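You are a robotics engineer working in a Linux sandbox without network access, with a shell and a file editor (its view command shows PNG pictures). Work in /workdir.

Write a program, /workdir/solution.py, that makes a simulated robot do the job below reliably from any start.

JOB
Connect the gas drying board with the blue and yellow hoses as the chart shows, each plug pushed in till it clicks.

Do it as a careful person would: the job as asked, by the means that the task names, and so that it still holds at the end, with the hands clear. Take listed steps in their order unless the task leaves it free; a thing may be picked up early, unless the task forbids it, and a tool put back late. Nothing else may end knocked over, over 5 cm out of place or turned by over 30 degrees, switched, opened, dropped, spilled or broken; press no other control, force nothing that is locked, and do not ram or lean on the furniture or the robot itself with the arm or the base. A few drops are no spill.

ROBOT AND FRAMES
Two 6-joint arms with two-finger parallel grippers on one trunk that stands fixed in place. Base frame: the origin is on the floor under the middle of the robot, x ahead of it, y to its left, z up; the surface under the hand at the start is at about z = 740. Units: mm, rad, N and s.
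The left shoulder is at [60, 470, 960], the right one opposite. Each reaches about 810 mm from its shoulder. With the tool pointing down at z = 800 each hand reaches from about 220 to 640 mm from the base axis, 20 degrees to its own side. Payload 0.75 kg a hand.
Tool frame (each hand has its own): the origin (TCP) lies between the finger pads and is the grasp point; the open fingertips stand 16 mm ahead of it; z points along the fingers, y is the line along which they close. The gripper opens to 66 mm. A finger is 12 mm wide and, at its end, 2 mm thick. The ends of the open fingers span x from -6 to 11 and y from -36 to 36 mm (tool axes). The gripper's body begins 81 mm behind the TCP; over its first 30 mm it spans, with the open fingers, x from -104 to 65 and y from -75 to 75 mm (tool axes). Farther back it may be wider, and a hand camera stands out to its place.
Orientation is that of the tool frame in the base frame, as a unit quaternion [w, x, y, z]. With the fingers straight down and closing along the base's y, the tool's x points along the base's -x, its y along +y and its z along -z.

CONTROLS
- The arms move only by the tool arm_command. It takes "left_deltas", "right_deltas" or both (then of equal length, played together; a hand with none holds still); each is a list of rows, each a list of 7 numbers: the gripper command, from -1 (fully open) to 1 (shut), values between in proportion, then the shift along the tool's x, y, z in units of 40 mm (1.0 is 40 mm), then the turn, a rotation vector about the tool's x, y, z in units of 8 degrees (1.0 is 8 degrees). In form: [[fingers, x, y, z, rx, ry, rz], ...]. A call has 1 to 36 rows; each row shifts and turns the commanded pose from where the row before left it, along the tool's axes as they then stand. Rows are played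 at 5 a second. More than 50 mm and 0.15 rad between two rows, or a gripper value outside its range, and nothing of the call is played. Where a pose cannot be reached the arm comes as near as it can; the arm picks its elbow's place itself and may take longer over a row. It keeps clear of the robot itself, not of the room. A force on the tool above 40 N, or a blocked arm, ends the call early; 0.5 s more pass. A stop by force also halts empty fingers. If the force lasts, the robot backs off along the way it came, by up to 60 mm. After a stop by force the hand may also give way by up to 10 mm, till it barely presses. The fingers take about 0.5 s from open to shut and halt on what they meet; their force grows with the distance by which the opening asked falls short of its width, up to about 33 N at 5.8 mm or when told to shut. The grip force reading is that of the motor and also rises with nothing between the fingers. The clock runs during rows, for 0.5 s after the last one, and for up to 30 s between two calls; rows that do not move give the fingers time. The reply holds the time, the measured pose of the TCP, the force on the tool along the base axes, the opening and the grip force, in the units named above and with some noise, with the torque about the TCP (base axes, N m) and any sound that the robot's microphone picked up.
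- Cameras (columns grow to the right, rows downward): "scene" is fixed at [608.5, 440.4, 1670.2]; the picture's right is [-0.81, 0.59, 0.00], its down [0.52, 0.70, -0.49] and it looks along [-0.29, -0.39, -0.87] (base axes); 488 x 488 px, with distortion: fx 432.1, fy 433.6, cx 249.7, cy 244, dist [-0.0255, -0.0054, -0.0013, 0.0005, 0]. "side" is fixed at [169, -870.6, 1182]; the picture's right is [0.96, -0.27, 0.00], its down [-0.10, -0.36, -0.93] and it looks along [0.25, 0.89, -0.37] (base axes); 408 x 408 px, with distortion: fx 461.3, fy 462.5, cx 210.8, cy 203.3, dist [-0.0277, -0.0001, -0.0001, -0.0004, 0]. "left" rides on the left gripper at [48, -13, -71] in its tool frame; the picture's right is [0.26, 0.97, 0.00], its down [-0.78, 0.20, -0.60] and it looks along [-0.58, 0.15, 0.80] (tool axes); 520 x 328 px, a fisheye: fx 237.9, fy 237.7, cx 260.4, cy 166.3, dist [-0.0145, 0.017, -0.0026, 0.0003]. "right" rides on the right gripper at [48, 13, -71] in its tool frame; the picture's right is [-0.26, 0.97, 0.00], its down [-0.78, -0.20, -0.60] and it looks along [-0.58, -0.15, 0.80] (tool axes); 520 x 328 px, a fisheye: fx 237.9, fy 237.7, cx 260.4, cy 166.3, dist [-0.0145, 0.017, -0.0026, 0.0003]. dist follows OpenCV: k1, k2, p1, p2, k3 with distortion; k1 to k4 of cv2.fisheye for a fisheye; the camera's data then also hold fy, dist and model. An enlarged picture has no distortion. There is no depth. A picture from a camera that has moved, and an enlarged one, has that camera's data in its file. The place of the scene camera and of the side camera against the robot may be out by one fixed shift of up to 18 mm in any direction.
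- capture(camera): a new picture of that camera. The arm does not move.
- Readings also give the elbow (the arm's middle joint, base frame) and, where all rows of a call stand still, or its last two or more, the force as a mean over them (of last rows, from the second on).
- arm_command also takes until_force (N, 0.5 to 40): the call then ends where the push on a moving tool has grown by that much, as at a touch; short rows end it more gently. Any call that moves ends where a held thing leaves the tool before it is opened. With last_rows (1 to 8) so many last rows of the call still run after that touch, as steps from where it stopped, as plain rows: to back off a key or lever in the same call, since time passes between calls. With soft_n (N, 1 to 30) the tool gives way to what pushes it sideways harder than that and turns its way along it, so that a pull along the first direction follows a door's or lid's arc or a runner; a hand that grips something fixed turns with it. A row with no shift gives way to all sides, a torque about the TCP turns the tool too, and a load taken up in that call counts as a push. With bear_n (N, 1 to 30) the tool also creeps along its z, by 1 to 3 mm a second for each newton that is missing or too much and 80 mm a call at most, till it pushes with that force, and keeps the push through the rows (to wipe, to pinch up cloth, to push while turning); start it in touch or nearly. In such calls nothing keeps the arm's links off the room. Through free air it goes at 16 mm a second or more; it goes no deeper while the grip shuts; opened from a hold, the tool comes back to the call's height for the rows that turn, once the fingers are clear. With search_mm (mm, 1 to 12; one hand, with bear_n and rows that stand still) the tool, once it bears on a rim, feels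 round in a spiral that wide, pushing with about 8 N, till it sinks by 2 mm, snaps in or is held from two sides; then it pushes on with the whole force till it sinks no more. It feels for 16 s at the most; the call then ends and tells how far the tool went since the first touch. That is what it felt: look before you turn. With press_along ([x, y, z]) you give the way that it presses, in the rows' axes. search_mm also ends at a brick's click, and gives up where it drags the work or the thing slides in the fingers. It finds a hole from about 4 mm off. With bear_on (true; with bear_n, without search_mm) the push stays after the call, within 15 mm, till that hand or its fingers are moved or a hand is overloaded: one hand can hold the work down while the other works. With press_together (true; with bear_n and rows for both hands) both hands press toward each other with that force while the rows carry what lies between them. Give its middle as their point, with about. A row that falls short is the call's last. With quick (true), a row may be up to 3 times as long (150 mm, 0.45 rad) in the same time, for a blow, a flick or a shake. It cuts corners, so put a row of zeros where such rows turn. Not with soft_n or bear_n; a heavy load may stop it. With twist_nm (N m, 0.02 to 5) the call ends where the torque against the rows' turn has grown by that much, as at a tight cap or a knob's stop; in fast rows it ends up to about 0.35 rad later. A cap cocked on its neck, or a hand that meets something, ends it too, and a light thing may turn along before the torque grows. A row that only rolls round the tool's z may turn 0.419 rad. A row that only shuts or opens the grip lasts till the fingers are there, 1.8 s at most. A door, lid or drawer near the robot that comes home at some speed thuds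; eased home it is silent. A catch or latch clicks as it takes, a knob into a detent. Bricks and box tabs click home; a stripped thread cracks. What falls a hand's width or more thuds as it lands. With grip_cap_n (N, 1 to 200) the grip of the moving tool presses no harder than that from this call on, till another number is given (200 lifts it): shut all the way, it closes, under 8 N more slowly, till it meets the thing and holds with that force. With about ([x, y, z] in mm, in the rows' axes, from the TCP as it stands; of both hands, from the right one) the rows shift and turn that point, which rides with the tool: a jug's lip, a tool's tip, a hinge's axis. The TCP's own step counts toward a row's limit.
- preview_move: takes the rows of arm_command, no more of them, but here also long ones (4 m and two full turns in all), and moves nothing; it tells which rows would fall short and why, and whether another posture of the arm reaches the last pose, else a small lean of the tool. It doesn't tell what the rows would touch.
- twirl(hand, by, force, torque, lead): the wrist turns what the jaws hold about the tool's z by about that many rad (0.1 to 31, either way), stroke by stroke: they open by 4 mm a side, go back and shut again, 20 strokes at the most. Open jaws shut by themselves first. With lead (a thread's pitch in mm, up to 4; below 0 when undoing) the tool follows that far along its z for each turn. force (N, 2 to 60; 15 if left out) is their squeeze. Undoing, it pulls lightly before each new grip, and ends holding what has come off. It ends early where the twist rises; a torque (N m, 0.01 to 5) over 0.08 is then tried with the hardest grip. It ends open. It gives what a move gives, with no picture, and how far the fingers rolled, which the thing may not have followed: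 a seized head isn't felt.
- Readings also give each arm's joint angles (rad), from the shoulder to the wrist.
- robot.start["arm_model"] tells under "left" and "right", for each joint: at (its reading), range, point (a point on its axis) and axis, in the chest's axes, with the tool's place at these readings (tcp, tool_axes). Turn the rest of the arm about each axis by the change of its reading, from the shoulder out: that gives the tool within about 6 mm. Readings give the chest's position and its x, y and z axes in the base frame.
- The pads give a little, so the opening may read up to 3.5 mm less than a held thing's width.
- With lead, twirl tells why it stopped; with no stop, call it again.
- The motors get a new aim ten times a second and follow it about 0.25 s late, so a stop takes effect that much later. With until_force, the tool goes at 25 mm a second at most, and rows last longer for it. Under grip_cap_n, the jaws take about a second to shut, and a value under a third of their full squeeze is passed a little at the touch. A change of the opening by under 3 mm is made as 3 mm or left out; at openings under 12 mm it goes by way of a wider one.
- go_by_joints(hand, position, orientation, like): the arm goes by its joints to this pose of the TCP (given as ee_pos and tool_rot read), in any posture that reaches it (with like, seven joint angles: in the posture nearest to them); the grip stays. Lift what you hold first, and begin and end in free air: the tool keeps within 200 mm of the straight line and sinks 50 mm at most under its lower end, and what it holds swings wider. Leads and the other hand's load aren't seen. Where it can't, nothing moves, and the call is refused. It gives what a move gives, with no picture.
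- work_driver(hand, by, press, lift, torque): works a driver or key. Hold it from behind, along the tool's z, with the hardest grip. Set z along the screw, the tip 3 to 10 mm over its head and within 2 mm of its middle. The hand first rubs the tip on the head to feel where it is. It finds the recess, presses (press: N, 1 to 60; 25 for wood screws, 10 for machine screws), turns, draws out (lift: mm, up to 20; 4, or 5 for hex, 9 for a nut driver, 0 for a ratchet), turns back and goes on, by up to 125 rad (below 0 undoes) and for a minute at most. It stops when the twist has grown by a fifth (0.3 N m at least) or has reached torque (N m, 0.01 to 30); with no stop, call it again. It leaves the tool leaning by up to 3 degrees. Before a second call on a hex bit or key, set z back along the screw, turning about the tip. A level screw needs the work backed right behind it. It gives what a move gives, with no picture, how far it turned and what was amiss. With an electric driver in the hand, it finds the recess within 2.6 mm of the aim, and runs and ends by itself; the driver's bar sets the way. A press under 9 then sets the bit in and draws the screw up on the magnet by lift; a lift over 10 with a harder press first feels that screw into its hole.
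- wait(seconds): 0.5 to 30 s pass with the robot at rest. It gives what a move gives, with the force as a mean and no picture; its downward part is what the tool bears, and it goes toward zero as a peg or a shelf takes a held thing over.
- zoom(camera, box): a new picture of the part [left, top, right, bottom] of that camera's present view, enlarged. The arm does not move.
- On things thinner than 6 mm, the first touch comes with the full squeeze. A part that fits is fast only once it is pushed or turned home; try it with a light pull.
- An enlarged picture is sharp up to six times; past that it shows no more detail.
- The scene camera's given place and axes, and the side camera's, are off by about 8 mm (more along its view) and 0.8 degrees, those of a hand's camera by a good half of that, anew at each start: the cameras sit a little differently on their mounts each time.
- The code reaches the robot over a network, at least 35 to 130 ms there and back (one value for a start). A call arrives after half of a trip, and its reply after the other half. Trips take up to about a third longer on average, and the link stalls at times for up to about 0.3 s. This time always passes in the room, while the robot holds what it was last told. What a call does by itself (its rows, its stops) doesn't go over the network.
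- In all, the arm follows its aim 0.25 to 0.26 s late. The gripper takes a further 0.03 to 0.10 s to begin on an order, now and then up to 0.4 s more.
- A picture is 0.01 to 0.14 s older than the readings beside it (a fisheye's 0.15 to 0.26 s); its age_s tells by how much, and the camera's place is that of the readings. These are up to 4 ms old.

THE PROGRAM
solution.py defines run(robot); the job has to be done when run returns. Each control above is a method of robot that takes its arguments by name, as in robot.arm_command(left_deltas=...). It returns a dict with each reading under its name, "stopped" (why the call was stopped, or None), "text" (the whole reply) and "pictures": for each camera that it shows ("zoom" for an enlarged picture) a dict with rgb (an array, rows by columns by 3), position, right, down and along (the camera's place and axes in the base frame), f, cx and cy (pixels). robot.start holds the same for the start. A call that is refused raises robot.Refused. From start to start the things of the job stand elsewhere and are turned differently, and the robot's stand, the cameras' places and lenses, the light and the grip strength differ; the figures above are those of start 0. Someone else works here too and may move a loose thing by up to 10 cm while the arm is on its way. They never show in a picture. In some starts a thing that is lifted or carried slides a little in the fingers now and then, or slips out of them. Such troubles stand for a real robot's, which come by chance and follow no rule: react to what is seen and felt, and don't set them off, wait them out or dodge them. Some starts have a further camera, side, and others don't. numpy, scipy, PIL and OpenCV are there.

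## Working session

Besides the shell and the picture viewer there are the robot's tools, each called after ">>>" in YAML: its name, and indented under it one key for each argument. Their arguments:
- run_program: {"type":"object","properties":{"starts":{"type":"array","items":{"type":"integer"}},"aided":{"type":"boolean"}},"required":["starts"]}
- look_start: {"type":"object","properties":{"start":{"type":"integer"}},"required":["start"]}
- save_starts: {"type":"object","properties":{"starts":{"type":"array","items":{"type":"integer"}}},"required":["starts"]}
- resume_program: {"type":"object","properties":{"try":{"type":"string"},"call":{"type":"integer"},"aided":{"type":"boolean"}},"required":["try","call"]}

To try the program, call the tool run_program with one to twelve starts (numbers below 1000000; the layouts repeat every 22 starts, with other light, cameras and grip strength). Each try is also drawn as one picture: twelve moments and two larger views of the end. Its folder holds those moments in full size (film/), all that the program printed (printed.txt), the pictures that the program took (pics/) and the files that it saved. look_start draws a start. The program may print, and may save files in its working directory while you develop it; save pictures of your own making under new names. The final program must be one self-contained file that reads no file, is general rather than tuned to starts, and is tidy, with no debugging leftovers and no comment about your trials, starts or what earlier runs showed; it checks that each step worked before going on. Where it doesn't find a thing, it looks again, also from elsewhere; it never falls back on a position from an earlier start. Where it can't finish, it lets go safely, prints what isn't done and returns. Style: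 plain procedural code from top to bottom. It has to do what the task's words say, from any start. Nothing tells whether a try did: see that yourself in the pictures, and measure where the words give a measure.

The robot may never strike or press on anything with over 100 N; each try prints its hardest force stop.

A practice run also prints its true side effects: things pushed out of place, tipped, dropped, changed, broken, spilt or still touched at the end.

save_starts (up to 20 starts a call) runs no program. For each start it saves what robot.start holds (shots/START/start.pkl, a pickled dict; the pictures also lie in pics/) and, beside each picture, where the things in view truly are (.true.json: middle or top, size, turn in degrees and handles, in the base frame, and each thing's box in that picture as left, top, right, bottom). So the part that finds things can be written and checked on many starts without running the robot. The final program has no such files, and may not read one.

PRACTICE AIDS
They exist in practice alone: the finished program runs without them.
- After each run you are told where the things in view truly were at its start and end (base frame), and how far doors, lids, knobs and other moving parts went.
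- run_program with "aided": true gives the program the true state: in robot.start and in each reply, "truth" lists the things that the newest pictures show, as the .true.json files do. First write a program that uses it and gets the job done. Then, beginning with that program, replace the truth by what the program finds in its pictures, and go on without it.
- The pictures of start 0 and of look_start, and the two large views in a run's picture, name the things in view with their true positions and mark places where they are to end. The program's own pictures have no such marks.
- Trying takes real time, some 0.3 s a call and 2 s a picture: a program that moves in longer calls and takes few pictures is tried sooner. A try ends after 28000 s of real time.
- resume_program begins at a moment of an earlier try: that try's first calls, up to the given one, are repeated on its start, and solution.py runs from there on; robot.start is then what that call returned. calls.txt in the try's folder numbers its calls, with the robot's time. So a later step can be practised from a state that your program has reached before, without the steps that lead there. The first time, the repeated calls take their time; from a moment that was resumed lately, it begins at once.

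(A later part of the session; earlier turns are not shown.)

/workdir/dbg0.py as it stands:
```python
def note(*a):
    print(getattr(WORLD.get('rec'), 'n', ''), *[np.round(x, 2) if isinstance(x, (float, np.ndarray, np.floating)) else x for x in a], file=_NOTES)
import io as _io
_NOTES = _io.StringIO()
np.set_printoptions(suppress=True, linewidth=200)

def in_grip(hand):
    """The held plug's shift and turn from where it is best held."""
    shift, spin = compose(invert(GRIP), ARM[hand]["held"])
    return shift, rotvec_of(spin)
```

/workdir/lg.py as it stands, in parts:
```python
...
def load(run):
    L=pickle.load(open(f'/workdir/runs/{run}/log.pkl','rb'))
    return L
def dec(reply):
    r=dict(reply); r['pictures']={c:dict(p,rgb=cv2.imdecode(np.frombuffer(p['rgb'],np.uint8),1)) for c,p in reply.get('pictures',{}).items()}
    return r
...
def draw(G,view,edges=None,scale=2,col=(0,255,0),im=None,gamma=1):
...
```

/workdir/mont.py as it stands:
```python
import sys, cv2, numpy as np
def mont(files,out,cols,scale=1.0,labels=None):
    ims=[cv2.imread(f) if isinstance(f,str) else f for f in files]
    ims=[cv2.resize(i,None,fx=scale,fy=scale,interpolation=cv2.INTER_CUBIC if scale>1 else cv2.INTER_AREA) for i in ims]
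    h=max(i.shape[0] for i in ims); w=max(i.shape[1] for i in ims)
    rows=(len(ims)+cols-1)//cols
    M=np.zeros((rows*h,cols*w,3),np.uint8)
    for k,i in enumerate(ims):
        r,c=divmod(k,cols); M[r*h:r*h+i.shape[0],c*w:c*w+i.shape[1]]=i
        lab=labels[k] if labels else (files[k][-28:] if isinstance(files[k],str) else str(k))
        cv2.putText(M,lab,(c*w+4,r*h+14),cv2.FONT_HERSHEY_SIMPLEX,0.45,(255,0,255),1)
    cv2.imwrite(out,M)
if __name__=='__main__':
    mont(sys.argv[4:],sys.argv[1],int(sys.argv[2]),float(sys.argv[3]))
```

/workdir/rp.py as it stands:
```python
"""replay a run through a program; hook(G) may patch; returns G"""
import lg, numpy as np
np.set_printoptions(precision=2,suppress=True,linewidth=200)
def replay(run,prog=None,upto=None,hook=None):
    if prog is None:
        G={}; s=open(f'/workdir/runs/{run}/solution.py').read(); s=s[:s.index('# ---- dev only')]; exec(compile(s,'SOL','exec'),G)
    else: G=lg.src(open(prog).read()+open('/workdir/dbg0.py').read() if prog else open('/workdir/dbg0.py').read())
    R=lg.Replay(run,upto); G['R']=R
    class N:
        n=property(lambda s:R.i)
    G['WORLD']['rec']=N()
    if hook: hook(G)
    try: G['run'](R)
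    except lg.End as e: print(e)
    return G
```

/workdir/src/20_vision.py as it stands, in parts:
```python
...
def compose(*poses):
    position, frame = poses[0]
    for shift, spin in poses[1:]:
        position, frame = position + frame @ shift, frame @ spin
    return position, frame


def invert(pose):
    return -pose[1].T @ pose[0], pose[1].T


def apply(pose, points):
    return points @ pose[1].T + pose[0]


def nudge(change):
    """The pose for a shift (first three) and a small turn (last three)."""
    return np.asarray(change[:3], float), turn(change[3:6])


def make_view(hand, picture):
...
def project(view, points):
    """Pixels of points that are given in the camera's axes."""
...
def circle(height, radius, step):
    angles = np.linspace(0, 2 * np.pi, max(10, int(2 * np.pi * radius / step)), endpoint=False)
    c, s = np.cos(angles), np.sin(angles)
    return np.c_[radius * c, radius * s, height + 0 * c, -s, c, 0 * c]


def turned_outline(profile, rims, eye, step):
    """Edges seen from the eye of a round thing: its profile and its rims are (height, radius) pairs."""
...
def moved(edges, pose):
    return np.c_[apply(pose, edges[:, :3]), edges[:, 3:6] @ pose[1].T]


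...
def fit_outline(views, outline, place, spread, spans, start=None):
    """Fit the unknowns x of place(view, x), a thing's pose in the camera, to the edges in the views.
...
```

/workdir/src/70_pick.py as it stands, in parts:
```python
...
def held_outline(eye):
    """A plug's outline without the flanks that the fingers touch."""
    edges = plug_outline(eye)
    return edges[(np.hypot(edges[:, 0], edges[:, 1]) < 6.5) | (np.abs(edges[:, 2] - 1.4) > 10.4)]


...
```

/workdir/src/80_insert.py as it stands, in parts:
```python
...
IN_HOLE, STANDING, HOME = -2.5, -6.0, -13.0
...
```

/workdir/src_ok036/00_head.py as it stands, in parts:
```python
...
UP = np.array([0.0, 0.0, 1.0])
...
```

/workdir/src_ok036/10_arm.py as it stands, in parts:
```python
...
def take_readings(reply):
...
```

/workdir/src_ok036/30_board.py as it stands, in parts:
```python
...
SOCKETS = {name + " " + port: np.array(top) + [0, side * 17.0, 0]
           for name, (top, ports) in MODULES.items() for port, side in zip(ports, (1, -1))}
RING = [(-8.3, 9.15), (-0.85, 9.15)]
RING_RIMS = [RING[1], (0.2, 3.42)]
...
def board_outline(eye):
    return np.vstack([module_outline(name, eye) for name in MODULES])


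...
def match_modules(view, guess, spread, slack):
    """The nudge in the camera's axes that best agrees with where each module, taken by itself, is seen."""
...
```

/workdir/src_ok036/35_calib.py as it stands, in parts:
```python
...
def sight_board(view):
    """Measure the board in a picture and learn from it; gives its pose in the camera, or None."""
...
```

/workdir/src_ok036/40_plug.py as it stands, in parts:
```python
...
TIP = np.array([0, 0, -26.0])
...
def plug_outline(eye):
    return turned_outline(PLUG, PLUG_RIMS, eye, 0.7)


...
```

```bash
cd /workdir; cat src/20_vision.py
```

```text
# ---------------------------------------------------------------- pictures


def compose(*poses):
    position, frame = poses[0]
    for shift, spin in poses[1:]:
        position, frame = position + frame @ shift, frame @ spin
    return position, frame


def invert(pose):
    return -pose[1].T @ pose[0], pose[1].T


def apply(pose, points):
    return points @ pose[1].T + pose[0]


def nudge(change):
    """The pose for a shift (first three) and a small turn (last three)."""
    return np.asarray(change[:3], float), turn(change[3:6])


def make_view(hand, picture):
    rgb = picture["rgb"].astype(np.float32)
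    smooth = cv2.GaussianBlur(rgb, (0, 0), 0.8)
    slopes = [cv2.Sobel(smooth, cv2.CV_32F, dx, 1 - dx, ksize=3) / 8 for dx in (1, 0)]
    tool = compose((picture["position"], picture_axes(picture)), invert(ARM[hand]["mount"]))
    return {
        "hand": hand,
        "rgb": rgb,
        "slopes": slopes,
        "level": cv2.GaussianBlur(rgb, (0, 0), 2) + 24,
        "focal": np.array([picture["f"], picture.get("fy", picture["f"])]),
        "centre": np.array([picture["cx"], picture["cy"]]),
        "fisheye": picture["dist"] if picture.get("model") == "fisheye" else None,
        "read": ARM[hand]["read"],
        "finer": compose(invert(forward(hand, ARM[hand]["read"])), tool),
    }


def tool_of(view, errors=None):
    """Where the tool truly stood when the picture was taken."""
    return compose(forward(view["hand"], true_angles(view["hand"], view["read"], errors)), view["finer"])


def camera_of(view, errors=None):
    return compose(tool_of(view, errors), true_mount(view["hand"], errors))


def camera_now(hand):
    return compose(pose_now(hand), true_mount(hand))


def project(view, points):
    """Pixels of points that are given in the camera's axes."""
    flat = points[..., :2] / np.maximum(points[..., 2:], 1e-3)
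    if view["fisheye"] is not None:
        across = np.maximum(np.linalg.norm(points[..., :2], axis=-1, keepdims=True), 1e-9)
        angle = np.arctan2(across, points[..., 2:])
        flat = points[..., :2] / across * angle * np.polyval(np.r_[1, view["fisheye"]][::-1], angle ** 2)
    return flat * view["focal"] + view["centre"]


def in_picture(view, pixels, margin=2):
    height, width = view["rgb"].shape[:2]
    return ((pixels > margin) & (pixels < np.array([width, height]) - 1 - margin)).all(axis=-1)


def sample(image, pixels):
    """Values of the image at a two-dimensional array of pixels."""
    return cv2.remap(image, np.clip(pixels, -10, 10000).astype(np.float32), None, cv2.INTER_LINEAR)


def ramp(value, low, high):
    return np.clip((value - low) / (high - low), 0, 1)


def tints(rgb):
    """Red and blue against green, as logarithms."""
    level = np.log(rgb + 12)
    return level[..., 0] - level[..., 1], level[..., 2] - level[..., 1]


def look(robot, hand, point=None, half_angle=None):
    """A picture from the hand's camera: the whole view, or enlarged round a point in the camera's axes."""
    if point is None:
        return make_view(hand, robot.capture(camera=hand)["pictures"][hand])
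    lens = ARM[hand]["lens"]
    middle, half = project(lens, point), half_angle * lens["focal"][0]
    size = np.array(lens["rgb"].shape[1::-1])
    middle = np.clip(middle, [half, 8], size - [half, 8])
    down = min(half, middle[1], size[1] - middle[1])
    box = np.r_[middle - [half, down], middle + [half, down]].round().astype(int)
    return make_view(hand, robot.zoom(camera=hand, box=box.tolist())["pictures"]["zoom"])


# ---------------------------------------------------------------- fitting outlines to pictures


def stroke(start, end, step):
    """Points along a straight edge, each with the edge's direction."""
    start, end = np.asarray(start, float), np.asarray(end, float)
    count = max(1, int(np.linalg.norm(end - start) / step))
    shares = (np.arange(count)[:, None] + 0.5) / count
    return np.c_[start + shares * (end - start), np.tile(unit(end - start), (count, 1))]


def circle(height, radius, step):
    angles = np.linspace(0, 2 * np.pi, max(10, int(2 * np.pi * radius / step)), endpoint=False)
    c, s = np.cos(angles), np.sin(angles)
    return np.c_[radius * c, radius * s, height + 0 * c, -s, c, 0 * c]


def turned_outline(profile, rims, eye, step):
    """Edges seen from the eye of a round thing: its profile and its rims are (height, radius) pairs."""
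    edges = [circle(height, radius, step) for height, radius in rims]
    for (z0, r0), (z1, r1) in zip(profile, profile[1:]):
        cosine = (r0 + (r1 - r0) / max(z1 - z0, 1e-6) * (eye[2] - z0)) / np.hypot(eye[0], eye[1])
        if z1 - z0 > 0.8 and abs(cosine) < 1:
            for side in (-1, 1):
                out = heading(azimuth_of(eye) + side * np.arccos(cosine))
                edges.append(stroke(r0 * out + z0 * UP, r1 * out + z1 * UP, step))
    edges = np.vstack(edges)
    probes = edges[:, None, :3] + unit(eye - edges[:, :3])[:, None] * np.array([1, 2, 4, 7, 11, 16])[:, None]
    heights, radii = np.array(profile).T
    inside = np.hypot(probes[..., 0], probes[..., 1]) < np.interp(probes[..., 2], heights, radii, 0, 0) - 0.2
    return edges[~inside.any(axis=1)]


def block_outline(low, high, rounding, eye, step):
    """The outline of a block with rounded edges against what lies behind it, without its foot."""
    ends = np.array([low, high], float) + np.array([[rounding], [-rounding]])
    edges = [np.zeros((0, 6))]
    for along, i, j in itertools.product(range(3), (0, 1), (0, 1)):
        a, b = [axis for axis in range(3) if axis != along]
        facing = [(eye[axis] - ends[k, axis]) * (2 * k - 1) > rounding for axis, k in ((a, i), (b, j))]
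        if facing[0] == facing[1] or (b == 2 and j == 0):
            continue
        pair = ends.copy()
        pair[:, a], pair[:, b] = ends[i, a], ends[j, b]
        out = unit(np.cross(np.eye(3)[along], eye - pair[0]))
        out *= np.sign(out[a] * (2 * i - 1) + out[b] * (2 * j - 1))
        edges.append(stroke(pair[0] + rounding * out, pair[1] + rounding * out, step))
    return np.vstack(edges)


def moved(edges, pose):
    return np.c_[apply(pose, edges[:, :3]), edges[:, 3:6] @ pose[1].T]


def edge_pixels(view, edges):
    """Pixels of edge points in the camera's axes, and the directions across the edges there."""
    pixels = project(view, edges[:, :3])
    along = unit(project(view, edges[:, :3] + 0.1 * edges[:, 3:6]) - pixels)
    return pixels, np.c_[-along[:, 1], along[:, 0]]


def edge_strength(view, pixels, normals):
    """From 0 to 1: how clear an edge runs across these normals at these pixels, and its steepness."""
    gx, gy = [sample(slope, pixels) for slope in view["slopes"]]
    gain = 1 / np.square(np.maximum(sample(view["level"], pixels), 24))
    across = np.square(gx * normals[..., :1] + gy * normals[..., 1:])
    contrast = np.sqrt((across * gain).sum(axis=-1))
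    agreement = np.square(contrast) / (((gx * gx + gy * gy) * gain).sum(axis=-1) + 1e-9)
    return agreement ** 4 * contrast / (contrast + 0.05), np.sqrt(across.sum(axis=-1))


def find_edges(view, pixels, normals, span):
    """For each point the offset along its normal of the likeliest edge, and how clear that is."""
    offsets = np.arange(-np.ceil(2 * span) - 1, np.ceil(2 * span) + 2) / 2
    places = pixels[:, None] + offsets[:, None] * normals[:, None]
    clear, steep = edge_strength(view, places, normals[:, None])
    peak = (steep[:, 1:-1] >= steep[:, :-2]) & (steep[:, 1:-1] > steep[:, 2:])
    merit = peak * clear[:, 1:-1] * steep[:, 1:-1] ** 0.4 * np.exp(-np.square(offsets[1:-1] / span))
    rows, best = np.arange(len(pixels)), merit.argmax(axis=1) + 1
    before, at, after = steep[rows, best - 1], steep[rows, best], steep[rows, best + 1]
    finer = 0.25 * (after - before) / np.maximum(2 * at - before - after, 1e-6)
    return offsets[best] + np.clip(finer, -0.5, 0.5), clear[rows, best] * (merit.max(axis=1) > 0)


def fit_outline(views, outline, place, spread, spans, start=None):
    """Fit the unknowns x of place(view, x), a thing's pose in the camera, to the edges in the views.

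    Gives x, the information that the pictures hold on it, and the share of the outline that was found.
    """
    x = np.zeros(len(spread)) if start is None else np.array(start, float)
    prior, steps = np.diag(1 / np.square(spread)), np.diag(spread) * 1e-3
    for span in spans:
        slopes, offsets, clear = [], [], []
        for view in views:
            pose = place(view, x)
            edges = outline(invert(pose)[0])
            pixels, normals = edge_pixels(view, moved(edges, pose))
            seen = in_picture(view, pixels, span) & (apply(pose, edges[:, :3])[:, 2] > 20)
            if not seen.any():
                continue
            points, pixels, normals = edges[seen, :3], pixels[seen], normals[seen]
            shifts = [project(view, apply(place(view, x + step), points)) - pixels for step in steps]
            slopes.append((np.array(shifts) * normals).sum(axis=-1).T / np.diag(steps))
            offset, strength = find_edges(view, pixels, normals, span)
            offsets.append(offset)
            clear.append(strength)
        if not slopes:
            return x, 0 * prior, 0.0
        slopes, offsets, clear = np.vstack(slopes), np.concatenate(offsets), np.concatenate(clear)
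        change = np.zeros(len(x))
        for scale in span * np.array([1.0, 0.6, 0.4, 0.3, 0.3]):
            near = 1 / np.square(1 + np.square((offsets - slopes @ change) / (1.5 * scale)))
            weighted = slopes.T * (clear * near / (4 + scale ** 2))
            change = np.linalg.solve(weighted @ slopes + prior, weighted @ offsets - prior @ x)
        x = x + change
    return x, weighted @ slopes, float(np.mean((clear > 0.25) & (np.abs(offsets - slopes @ change) < 0.5 * span)))


def best_shift(view, edges, span):
    """The shift in pixels that lays these edges, in the camera's axes, best on the picture, and its score."""
    pixels, normals = edge_pixels(view, edges)
    seen = in_picture(view, pixels, -span / 2) & (edges[:, 2] > 20)
    if seen.sum() < 8:
        return np.zeros(2), 0.0
    line = np.arange(-span, span + 0.1, 1.5)
    shifts = np.array(list(itertools.product(line, line)))
    clear = edge_strength(view, pixels[seen][:, None] + shifts, normals[seen][:, None])[0].mean(axis=0)
    best = np.argmax(clear * (1 - 0.15 * np.square(shifts / span).sum(axis=1)))
    return shifts[best], float(clear[best])
```

```bash
cd /workdir; cat > t57.py <<'EOF'
"""dump what stands_proud saw"""
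import rp,numpy as np,sys,pickle,copy
run=sys.argv[1]; out=[]
def hook(G):
    sp=G['stands_proud']; sb=G['sight_board']; last={}
    def n(*a):
        if a and a[0]=='HEIGHT': last['h']=a[2]
    G['note']=n
    def f(view):
        b=sb(view); last['view']=view; last['board']=b; return b
    G['sight_board']=f
    def g(robot,hand,socket):
        last.clear(); r=sp(robot,hand,socket); v=last['view']
        out.append(dict(run=run,call=G['R'].i,hand=hand,socket=socket,h=last.get('h'),board=last['board'],
            world=G['compose'](G['invert'](G['camera_of'](v)),G['WORLD']['board']),
            held=G['compose'](G['invert'](G['true_mount'](hand)),G['ARM'][hand]['held']),
            view={k:(v[k].astype(np.uint8) if k=='rgb' else v[k]) for k in ('rgb','focal','centre','fisheye')}))
        return r
    G['stands_proud']=g
try: rp.replay(run,hook=hook)
finally: pickle.dump(out,open(f'v/proud_{run}.pkl','wb'))
print(run,len(out))
EOF
ls runs | grep 038_ | OMP_NUM_THREADS=1 OPENBLAS_NUM_THREADS=1 timeout 570 xargs -P2 -n1 python t57.py 2>&1 | tail -20; cat src/35_calib.py
```

```text
038_start112 16
038_start113 19
038_start114 21
038_start115 17
038_start116 15
038_start117 16
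038_start118 14
038_start119 14
038_start120 14
038_start121 15
038_start122 15
038_start130 14
# ---------------------------------------------------------------- calibrating the arms on the board


def board_at(place):
    return np.array([place[0], place[1], TABLE_Z]), about_z(place[2])


def sighting_miss(sighting, errors, place):
    shift, spin = compose(invert(camera_of(sighting, errors)), board_at(place), invert(sighting["board"]))
    return np.r_[shift, rotvec_of(spin)]


def calibrate(view, pose, information):
    """Add a sighting of the board, and fit both arms' errors and the board's place to all sightings."""
    hand, count = view["hand"], len(ERROR_SPREAD)
    spread = np.r_[ERROR_SPREAD, ERROR_SPREAD, 100, 100, 1]
    own = {"left": slice(0, count), "right": slice(count, -3)}
    x = np.r_[ARM["left"]["errors"], ARM["right"]["errors"], WORLD["place"]]
    noise = np.linalg.inv(information + np.diag(np.repeat([1e-4, 1.0], 3))) + np.diag(np.repeat([0.6, 0.003], 3) ** 2)
    new = {"hand": hand, "read": view["read"], "finer": view["finer"], "board": pose,
           "trust": np.linalg.cholesky(np.linalg.inv(noise)).T}
    WORLD["sightings"].append(new)

    def miss(sighting, x):
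        return sighting["trust"] @ sighting_miss(sighting, x[own[sighting["hand"]]], x[-3:])

    new["slopes"] = np.array([miss(new, x + step) - miss(new, x) for step in np.diag(spread) * 1e-4]).T * 1e4
    slopes = np.vstack([sighting["slopes"] for sighting in WORLD["sightings"]])
    prior = np.r_[np.ones(2 * count), np.zeros(3)]
    for scale in (100, 6, 4):
        misses = np.array([miss(sighting, x) for sighting in WORLD["sightings"]])
        weighted = slopes.T * np.repeat(1 / np.hypot(1, np.linalg.norm(misses, axis=1) / scale), 6)
        gradient = weighted @ misses.ravel() + prior * x / spread
        x = x - spread * np.linalg.solve(weighted @ slopes + np.diag(prior), gradient)
    ARM["left"]["errors"], ARM["right"]["errors"], WORLD["place"] = x[own["left"]], x[own["right"]], x[-3:]
    WORLD["board"] = board_at(x[-3:])


FINGER = np.array([[-10.8, 2.5, -10.0], [-1.7, -0.1, 15.1], [8.2, 0.4, 16.8], [12.9, 13.8, -10.0]])


def seat_camera(view):
    """Learn where the camera sits on its hand from the outline of the open fingers."""
    hand = view["hand"]
    corners = [(FINGER + [0, ARM[hand]["width"] / 2, 0]) * [1, side, 1] for side in (1, -1)]
    edges = np.vstack([stroke(a, b, 1.0)[1:-1] for finger in corners for a, b in zip(finger, finger[1:])])
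    guess = invert(ARM[hand]["mount"])
    shifts = np.array(list(itertools.product(range(-11, 12), range(-11, 12), range(-20, 21, 2))))
    pixels = project(view, apply(guess, edges[:, :3])[:, None] + shifts)
    normals = edge_pixels(view, moved(edges, guess))[1][:, None]
    dark = np.log(sample(view["level"], pixels).sum(axis=-1) + 1)
    outward = np.repeat([-1, 1], len(edges) // 2)[:, None, None] * normals
    step = np.log(sample(view["level"], pixels + 3 * outward).sum(axis=-1) + 1) - dark
    start = shifts[np.argmax((edge_strength(view, pixels, normals)[0] * (step > 0)).mean(axis=0))]
    x, _, share = fit_outline([view], lambda _: edges, lambda _, x: compose(nudge(x), guess),
                              np.r_[6, 6, 10, np.full(3, 0.012)], (5, 4, 3, 2, 2), np.r_[start, 0, 0, 0])
    if share > 0.6:
        ARM[hand]["seatings"].append(x)
        ARM[hand]["seat"] = invert(compose(nudge(np.median(ARM[hand]["seatings"], axis=0)), guess))
    note("seat", hand, x, share)


def sight_board(view):
    """Measure the board in a picture and learn from it; gives its pose in the camera, or None."""
    count = sum(sighting["hand"] == view["hand"] for sighting in WORLD["sightings"])
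    slack, lean = (28, 0.05) if count < 2 else (14, 0.025) if count < 4 else (6, 0.012)
    pose, information, share = fit_board(view, WORLD["board"], slack, lean)
    # Each plug, with its hose, hides some of the outline.
    if share < 0.35 - 0.005 * len(WORLD["plugged"]):
        return None
    calibrate(view, pose, information)
    return pose
```

```bash
cd /workdir; cat > t58.py <<'EOF'
import pickle,glob,numpy as np,lg,cv2,sys
np.set_printoptions(precision=2,suppress=True,linewidth=200)
G=lg.src(open('/workdir/dbg0.py').read()); globals().update({k:v for k,v in G.items() if not k.startswith('__')})
def full(v):
    rgb=v['rgb'].astype(np.float32); sm=cv2.GaussianBlur(rgb,(0,0),0.8)
    return dict(v,rgb=rgb,slopes=[cv2.Sobel(sm,cv2.CV_32F,dx,1-dx,ksize=3)/8 for dx in (1,0)],level=cv2.GaussianBlur(rgb,(0,0),2)+24)
D=[d for f in sorted(glob.glob('v/proud_*.pkl')) for d in pickle.load(open(f,'rb'))]
if __name__=='__main__':
    from mont import mont
    ims=[];lab=[]
    for d in D:
        print(d['run'][4:],d['call'],d['hand'][0],d['socket'],None if d['h'] is None else round(d['h'],1),d['board'] is not None) if d['h'] is None or d['h']>-11.7 else 0
    sel=[d for d in D if d['h'] is not None and d['h']>-11.7 and d['board'] is not None][:12]
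    for d in sel:
        v=full(d['view']); S=compose(d['board'],(SOCKETS[d['socket']],np.eye(3))); px=project(v,S[0]+S[1][:,2]*5); sc=v['focal'][0]/np.linalg.norm(S[0]); h=int(22*sc)
        k=330/(2*h); im=cv2.getRectSubPix((255*(v['rgb']/255)**.7).astype(np.uint8),(2*h,2*h),tuple(map(float,px))); im=cv2.resize(im,(330,330),interpolation=cv2.INTER_CUBIC)
        def dr(p,c):
            for q in project(v,p): cv2.circle(im,tuple(np.round((q-px)*k+165).astype(int).tolist()),0,c,-1)
        dr(apply(S,turned_outline(RING,RING_RIMS,invert(S)[0],.8)[:,:3]),(255,0,0))
        dr(apply(d['held'],plug_outline(invert(d['held'])[0])[:,:3]),(0,255,0))
        ims.append(im); lab.append(f"{d['run'][9:]}:{d['call']} {d['h']:.1f}")
    mont(ims,'v/a.png',4,1,lab)
EOF
python t58.py
```

```text
start112 278 l SILICA IN -11.1 True
start112 483 l FILTER OUT -11.3 True
start113 823 l CARBON OUT -11.2 True
start113 864 r OUTLET CELL -11.5 True
start113 884 r OUTLET CELL -11.6 True
start114 74 r SIEVE IN -11.3 True
start114 125 l SILICA OUT -11.5 True
start114 144 l SILICA OUT -11.0 True
start114 166 l SILICA OUT -11.1 True
start114 397 l SILICA IN -11.2 True
start114 419 l SILICA IN -11.2 True
start114 443 l SILICA IN -11.1 True
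start114 509 l FILTER IN -11.3 True
start114 567 r SIEVE OUT -11.2 True
start115 71 r SIEVE IN -11.4 True
start115 91 r SIEVE IN -11.2 True
start115 275 r CARBON IN -11.7 True
start115 572 r OUTLET OVEN -10.9 True
start116 82 r SIEVE IN -11.6 True
start117 70 r SIEVE IN -11.3 True
start117 97 r SIEVE IN -9.3 False
start117 131 r SIEVE IN -10.6 True
start121 390 l AIR A -11.7 True
start121 477 r SIEVE OUT None True
start122 215 r CARBON IN -11.4 True
start130 197 r CARBON IN -11.0 True
start130 362 r SIEVE OUT None True
```

View /workdir/v/a.png

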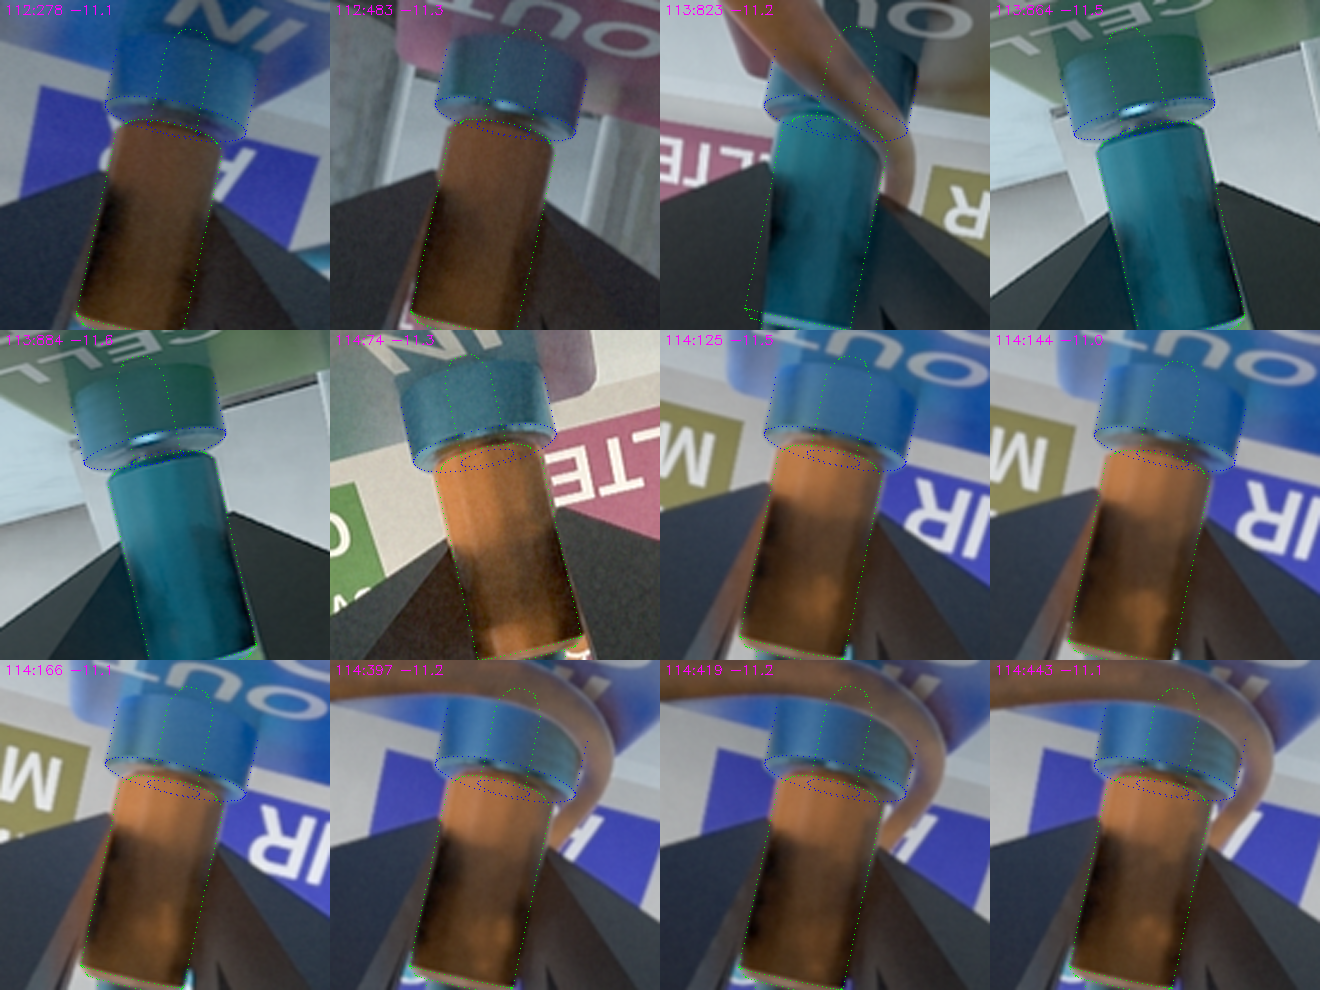

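```bash
cd /workdir; cat > t59.py <<'EOF'
from t58 import *
import time
def gap(view,board,socket):
    rim=compose(board,(SOCKETS[socket],np.eye(3)))
    fits=[fit_outline([view],held_outline,lambda _,x:compose(rim,nudge(np.r_[x,0]),(HOME*UP-TIP,np.eye(3))),np.array([1,1,3,.05,.05]),(5,4,3,2,2),[0,0,g,0,0]) for g in range(4)]
    x,_,share=max(fits,key=lambda f:f[2])
    return x,share
out=[]
t=time.time()
for d in D:
    if d['board'] is None: continue
    x,share=gap(full(d['view']),d['board'],d['socket'])
    eye=invert(compose(d['board'],(SOCKETS[d['socket']],np.eye(3))))[0]
    g2=x[2]-eye[2]*(x[:2]@eye[:2])/(eye[:2]@eye[:2])
    out.append((np.nan if d['h'] is None else d['h']+13,x[2],g2,share,np.hypot(*x[:2]),eye[2],np.hypot(*eye[:2])))
out=np.array(out); print(time.time()-t)
print(np.nanpercentile(out,[1,10,50,90,99],axis=0)); print(np.nanpercentile(out[:,2]-out[:,0],[0,1,10,50,90,99,100]))
print(out[np.abs(out[:,2]-out[:,0])>.7])
EOF
python t59.py
```

```text
6.164806127548218
[[ -1.    -0.92  -0.98   0.31   0.03   9.24  81.67]
 [ -0.55  -0.26  -0.26   0.46   0.09  17.5   83.85]
 [  0.42  -0.11  -0.08   0.54   0.24  22.41  91.08]
 [  1.48   0.6    0.62   0.62   0.64  27.69 100.32]
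 [  2.02   1.26   1.22   0.67   0.81  33.16 105.99]]
[-2.05 -1.92 -1.32 -0.43  0.46  0.87  1.18]
[[  0.51  -1.08  -0.98   0.48   0.6   20.74  88.44]
 [  0.52  -0.26  -0.26   0.55   0.1   19.41  85.41]
 [  1.87   1.09   1.07   0.62   0.16  19.84  85.95]
 [  1.3   -0.19  -0.24   0.55   0.25  20.02  83.28]
 [  1.74   0.74   0.73   0.57   0.12  18.28  83.31]
 [  1.15   0.32   0.43   0.37   0.45  23.66  92.97]
 [  0.79  -0.08  -0.14   0.42   0.25  21.87  92.48]
 [  0.61  -0.14  -0.14   0.52   0.22  17.68  91.5 ]
 [  0.96  -0.1    0.03   0.4    0.54  23.33  93.14]
 [  1.26  -0.29  -0.24   0.38   0.2   23.53  91.15]
 [  0.98  -0.04   0.06   0.38   0.45  22.53  94.4 ]
 [  1.79  -0.24  -0.26   0.41   0.32  23.23  91.27]
 [  0.68  -0.11  -0.13   0.44   0.26  15.92  91.95]
 [  1.71  -0.1    0.12   0.55   0.92  21.38  85.29]
 [  0.62  -0.18  -0.25   0.53   0.41  15.07  85.68]
 [  1.5   -0.12  -0.02   0.51   0.51  20.25  93.6 ]
 [  1.99   0.61   0.72   0.55   0.55  20.94  93.62]
 [  1.87  -0.09   0.04   0.52   0.68  18.8   93.7 ]
 [  1.03  -0.03  -0.09   0.51   0.37  18.92  90.69]
 [  1.83  -0.03   0.02   0.52   0.24  21.23  93.68]
 [  1.79   0.02   0.16   0.53   0.64  20.91  93.68]
 [  1.93  -0.02   0.04   0.49   0.32  20.41  93.55]
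 [  1.67  -0.12   0.06   0.51   0.7   22.93  88.63]
 [  1.79   0.99   0.95   0.61   0.19  21.51  87.21]
 [  1.06   0.02   0.03   0.54   0.1   21.27  93.83]
 [  1.57   0.13   0.27   0.62   0.54  25.13  88.79]
 [  1.78  -0.03   0.12   0.54   0.66  21.53  88.45]
 [  0.74  -0.25  -0.32   0.51   0.41  16.25  88.19]
 [  1.     0.05   0.05   0.58   0.03  24.16  91.09]
 [  1.34  -0.11   0.13   0.57   0.74  28.1   89.09]
 [  0.77  -0.22  -0.08   0.47   0.45  27.74  87.95]
 [ -0.77  -0.03  -0.01   0.54   0.09  24.26  94.38]
 [  0.72  -0.08  -0.1    0.62   0.3   24.8   92.51]
 [  1.19  -0.2   -0.05   0.59   0.49  27.61  89.95]
 [ -0.86  -0.22  -0.08   0.57   0.51  26.47  90.97]
 [  2.11   0.81   0.91   0.49   0.39  26.66  90.76]
 [  1.     0.23   0.27   0.53   0.26  22.36  91.05]
 [  1.43  -0.23  -0.14   0.66   0.29  25.21  82.21]
 [  0.54  -0.2   -0.17   0.56   0.12  26.42  83.71]
 [  0.61  -0.13  -0.16   0.58   0.24  25.5   83.76]
 [  1.73  -0.04   0.09   0.48   0.58  21.83  97.75]
 [  2.37   1.36   1.32   0.58   0.53   8.31  98.42]
 [ -0.18  -0.89  -1.03   0.47   0.69  22.47  84.02]
 [ -0.31  -1.19  -1.26   0.25   0.46  26.29  78.4 ]
 [  0.75  -0.3   -0.3    0.6    0.05  23.18  99.81]
 [  1.3    0.21   0.26   0.5    0.32  24.17  99.29]
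 [  0.09   0.75   0.8    0.53   0.16  32.85  83.93]
 [  1.15  -0.16  -0.19   0.53   0.18  20.92  99.76]
 [  0.89  -0.21  -0.22   0.53   0.04  22.63 100.85]
 [ -0.55   0.07   0.19   0.62   0.42  27.6   96.72]
 [  0.91  -0.16  -0.11   0.52   0.24  25.24 105.9 ]
 [ -0.64   0.12   0.13   0.58   0.02  28.37  94.96]
 [  1.13   0.28   0.37   0.57   0.34  29.45 105.31]
 [  0.76  -0.03  -0.02   0.52   0.12  17.79 100.39]
 [  0.95  -0.06  -0.09   0.48   0.29  15.51 100.41]
 [  0.5   -0.32  -0.33   0.53   0.26  18.04  98.07]
 [  0.81  -0.14  -0.17   0.53   0.21  17.54 100.74]
 [  1.19  -0.38  -0.32   0.53   0.25  21.8  100.11]
 [ -0.84  -0.1   -0.08   0.48   0.06  22.76 100.79]
 [  0.93  -0.06   0.12   0.53   0.74  21.36  85.39]
 [  1.07  -0.21  -0.11   0.61   0.32  27.61  84.23]
 [ -1.    -0.16  -0.11   0.47   0.25  23.21 105.3 ]
 [  1.07  -0.34  -0.26   0.32   0.56  23.79  81.69]
 [  1.62  -0.15  -0.22   0.67   0.22  26.88  84.38]
 [ -0.84  -0.02   0.03   0.53   0.23  24.28 105.34]
 [ -1.01  -0.19  -0.18   0.53   0.21  24.22 104.78]
 [  0.53  -0.2   -0.26   0.53   0.21  27.93  85.57]
 [ -0.95  -0.16  -0.16   0.5    0.15  24.92 106.59]
 [  1.17  -0.11  -0.09   0.61   0.22  27.65  82.84]
 [ -1.16   0.01   0.02   0.43   0.12  23.31 109.14]
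 [  0.54  -0.2   -0.17   0.48   0.2   22.36  96.11]
 [  2.     0.01  -0.03   0.63   0.18  21.34  85.47]
 [  0.79  -0.09   0.01   0.49   0.41  21.5   85.72]]
```

```bash
cd /workdir; ls runs/037_start100 runs/037_start100/pics | head -40; grep -n "HEIGHT\|=====" runs/037_start100/notes.txt | head; cat lg.py | head -70; cat mkr.sh
```

```text
runs/037_start100:
calls.txt
film
film.png
log.pkl
notes.txt
pics
printed.txt
solution.py

runs/037_start100/pics:
438_zoom.json
438_zoom.png
445_zoom.json
445_zoom.png
448_zoom.json
448_zoom.png
450_zoom.json
450_zoom.png
463_zoom.json
463_zoom.png
14:30 ===== blue ['SILICA OUT', 'SIEVE IN']
57:94 ===== yellow ['CARBON OUT', 'OUTLET CELL']
100:160 ===== yellow ['AIR B', 'CARBON IN']
157:247 ===== blue ['METER OUT', 'SILICA IN']
201:313 ===== blue ['SIEVE OUT', 'FILTER IN']
259:389 HEIGHT SIEVE OUT [  1.08   0.12 -10.59] -10.26
283:413 HEIGHT SIEVE OUT [ -1.05  -0.22 -12.99] -13.3
import pickle, cv2, numpy as np, glob
def load(run):
    L=pickle.load(open(f'/workdir/runs/{run}/log.pkl','rb'))
    return L
def dec(reply):
    r=dict(reply); r['pictures']={c:dict(p,rgb=cv2.imdecode(np.frombuffer(p['rgb'],np.uint8),1)) for c,p in reply.get('pictures',{}).items()}
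    return r
def src(extra=''):
    g={}
    exec(compile(''.join(open(f).read() for f in sorted(glob.glob('/workdir/src/*.py')))+extra,'SRC','exec'),g)
    g['WORLD'].update(sightings=[], plugged=[], missed=[], redone=[], standing=None, clicks=0, stops=0); g.setdefault('note',lambda *a:None)
    return g
class Fake:
    def __init__(s,start): s.start=start
def views(G,run,keep=None):
    """replay readings; yields (index, name, kwargs, view)"""
    L=load(run); G['read_arms'](Fake(dec(L[0][2]))); out=[]
    for i,(n,k,r) in enumerate(L):
        if isinstance(r,tuple): continue
        G['take_readings'](r)
        if n in('capture','zoom') and k['camera'] in('left','right') and (keep is None or i in keep):
            p=list(dec(r)['pictures'].values())[0]
            v=G['make_view'](k['camera'],p); v['i']=i; v['width']=G['ARM'][k['camera']]['width']; out.append(v)
    return out
def draw(G,view,edges=None,scale=2,col=(0,255,0),im=None,gamma=1):
    if im is None:
        im=(255*(view['rgb']/255)**gamma).astype(np.uint8)[:,:,::-1]
        im=cv2.resize(im,None,fx=scale,fy=scale,interpolation=cv2.INTER_CUBIC)
    if edges is not None and len(edges):
        px=G['project'](view,edges[:,:3])
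        for p,z in zip((px+0.5)*scale-0.5,edges[:,2]):
            if z>10 and abs(p).max()<1e4: cv2.circle(im,(int(p[0]*16),int(p[1]*16)),14,col,-1,cv2.LINE_AA,4)
    return im
class End(Exception): pass
class Replay:
    class Refused(Exception): pass
    def __init__(s,run,upto=None): s.L=load(run); s.start=dec(s.L[0][2]); s.i=0; s.upto=upto or len(s.L)-1
    def __getattr__(s,n):
        def f(**k):
            if s.i>=s.upto: raise End('end of log')
            s.i+=1; m,kk,r=s.L[s.i]
            if m!=n: raise End(f'call {s.i}: log has {m}, program asks {n}')
            if isinstance(r,tuple): raise s.Refused(r[1])
            return dec(r)
        return f
#!/bin/sh
# mkr.sh run call patch.py : the run's own code + patch, resumed
cd /workdir && python - "$@" <<'PY'
import sys
run,call,patch=sys.argv[1:4]
s=open(f'runs/{run}/solution.py').read(); s=s[:s.index('# ---- dev only')]
open('solution.py','w').write(s+f"\nRESUME=('{run}',{call})\n"+open(patch).read()+open('dbg.py').read())
PY
```

```bash
cd /workdir; cat > t60.py <<'EOF'
from t58 import *
from mont import mont
def gap(view,board,socket):
    rim=compose(board,(SOCKETS[socket],np.eye(3)))
    fits=[fit_outline([view],held_outline,lambda _,x:compose(rim,nudge(np.r_[x,0]),(HOME*UP-TIP,np.eye(3))),np.array([1,1,3,.05,.05]),(5,4,3,2,2),[0,0,g,0,0]) for g in range(4)]
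    return [(f[0].round(2),round(f[2],2)) for f in fits]
L=lg.load('037_start100'); print(len(L),[ (i,l[0]) for i,l in enumerate(L) if l[0]=='zoom'][-12:])
ref=[d for d in D if d['socket']=='SIEVE OUT' and d['board'] is not None]
ims=[]
for i in (389,413):
    p=list(lg.dec(L[i][2])['pictures'].values())[0]; hand=L[i][1]['camera']
    v=full(dict(rgb=p['rgb'],focal=np.array([p['f'],p.get('fy',p['f'])]),centre=np.array([p['cx'],p['cy']]),fisheye=None))
    best=(0,None)
    for d in ref:
        if d['hand']!=hand: continue
        b=d['board']
        for sl,le in ((10,.05),(6,.012)):
            x,inf,sh=fit_outline([v],board_outline,lambda _,x:compose(nudge(x),b),np.repeat([sl,le],3),(4,3,2.5,2),match_modules(v,b,np.repeat([sl,le],3),sl)); b=compose(nudge(x),b)
        if sh>best[0]: best=sh,b
    print(i,hand,best[0]); [print('  ',g) for g in gap(v,best[1],'SIEVE OUT')]
    ims.append(lg.draw(G,v,moved(board_outline(invert(best[1])[0]),best[1]),scale=1,gamma=.7))
mont(ims,'v/a.png',2,1,['a','b'])
EOF
python t60.py
```

```text
414 [(341, 'zoom'), (344, 'zoom'), (346, 'zoom'), (362, 'zoom'), (365, 'zoom'), (369, 'zoom'), (374, 'zoom'), (389, 'zoom'), (395, 'zoom'), (398, 'zoom'), (400, 'zoom'), (413, 'zoom')]
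389 right 0.3563218390804598
   (array([-0.02,  0.8 ,  0.15,  0.01, -0.01]), 0.35)
   (array([0.08, 0.8 , 1.02, 0.02, 0.02]), 0.42)
   (array([0.08, 0.81, 1.02, 0.02, 0.02]), 0.41)
   (array([0.11, 0.74, 1.03, 0.02, 0.02]), 0.43)
413 right 0.4005681818181818
   (array([-0.14,  0.08, -0.19, -0.01, -0.  ]), 0.52)
   (array([-0.14,  0.08, -0.19, -0.01, -0.  ]), 0.52)
   (array([-0.14,  0.28,  0.65,  0.  ,  0.02]), 0.28)
   (array([ 0.02, -0.33,  3.42,  0.01, -0.01]), 0.2)
```

View /workdir/v/a.png

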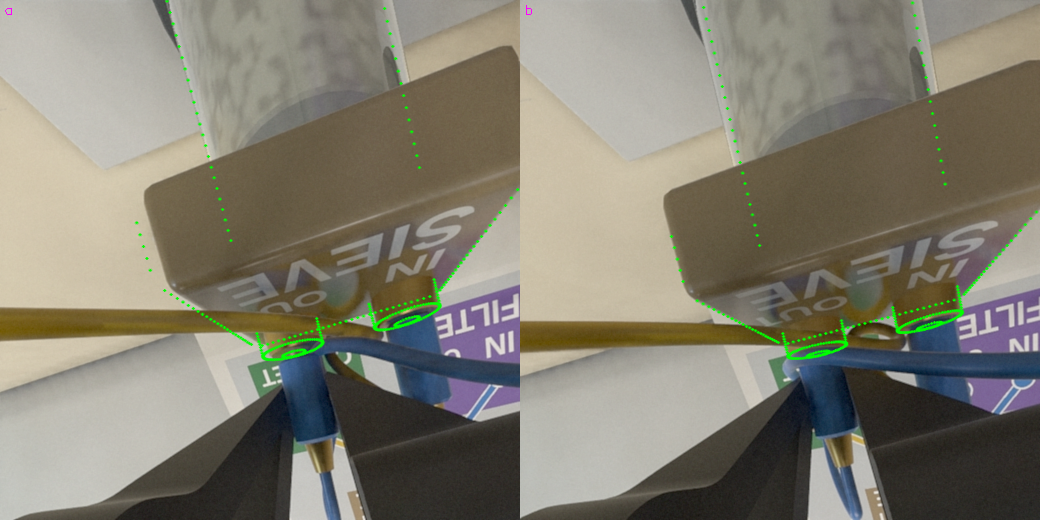

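```bash
cd /workdir; cat > t61.py <<'EOF'
import rp,lg,numpy as np
def hook(G): G['note']=lambda *a:None
L=lg.load('037_start100')
G=rp.replay('036_start100',upto=388,hook=hook); globals().update({k:v for k,v in G.items() if not k.startswith('__')})
def gap(view,board,socket):
    rim=compose(board,(SOCKETS[socket],np.eye(3)))
    fits=[fit_outline([view],held_outline,lambda _,x:compose(rim,nudge(np.r_[x,0]),(-13*UP-TIP,np.eye(3))),np.array([1,1,3,.05,.05]),(5,4,3,2,2),[0,0,g,0,0]) for g in range(4)]
    return [(f[0].round(2),round(f[2],2)) for f in fits]
from mont import mont
ims=[]
for i in (389,413):
    r=lg.dec(L[i][2]); take_readings(L[i-1][2]); take_readings(r); v=make_view('right',r['pictures']['zoom']); b=sight_board(v)
    [print('  ',g) for g in gap(v,b,'SIEVE OUT')]
    x=max(gap(v,b,'SIEVE OUT'),key=lambda f:f[1])[0]; pl=compose(b,(SOCKETS['SIEVE OUT'],np.eye(3)),nudge(np.r_[x,0]),(-13*UP-TIP,np.eye(3)))
    im=lg.draw(G,v,moved(board_outline(invert(b)[0]),b),scale=3,gamma=.7); im=lg.draw(G,v,moved(held_outline(invert(pl)[0]),pl),scale=3,im=im,col=(0,0,255))
    ims.append(im[850:1500,600:1250])
mont(ims,'v/a.png',2,1,['a','b'])
EOF
python t61.py
```

```text
end of log
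   (array([-0.17, -0.21,  2.29, -0.01,  0.01]), 0.41)
   (array([-0.16, -0.22,  2.3 , -0.01,  0.01]), 0.39)
   (array([-0.18, -0.22,  2.3 , -0.02,  0.01]), 0.4)
   (array([-0.06, -0.29,  2.38,  0.03, -0.02]), 0.59)
   (array([-0.1 ,  0.07, -0.22, -0.01, -0.  ]), 0.52)
   (array([-0.1 ,  0.08, -0.22, -0.01, -0.  ]), 0.52)
   (array([-0.12,  0.28,  0.62,  0.  ,  0.02]), 0.29)
   (array([ 0.05, -0.31,  3.4 ,  0.01, -0.01]), 0.2)
```

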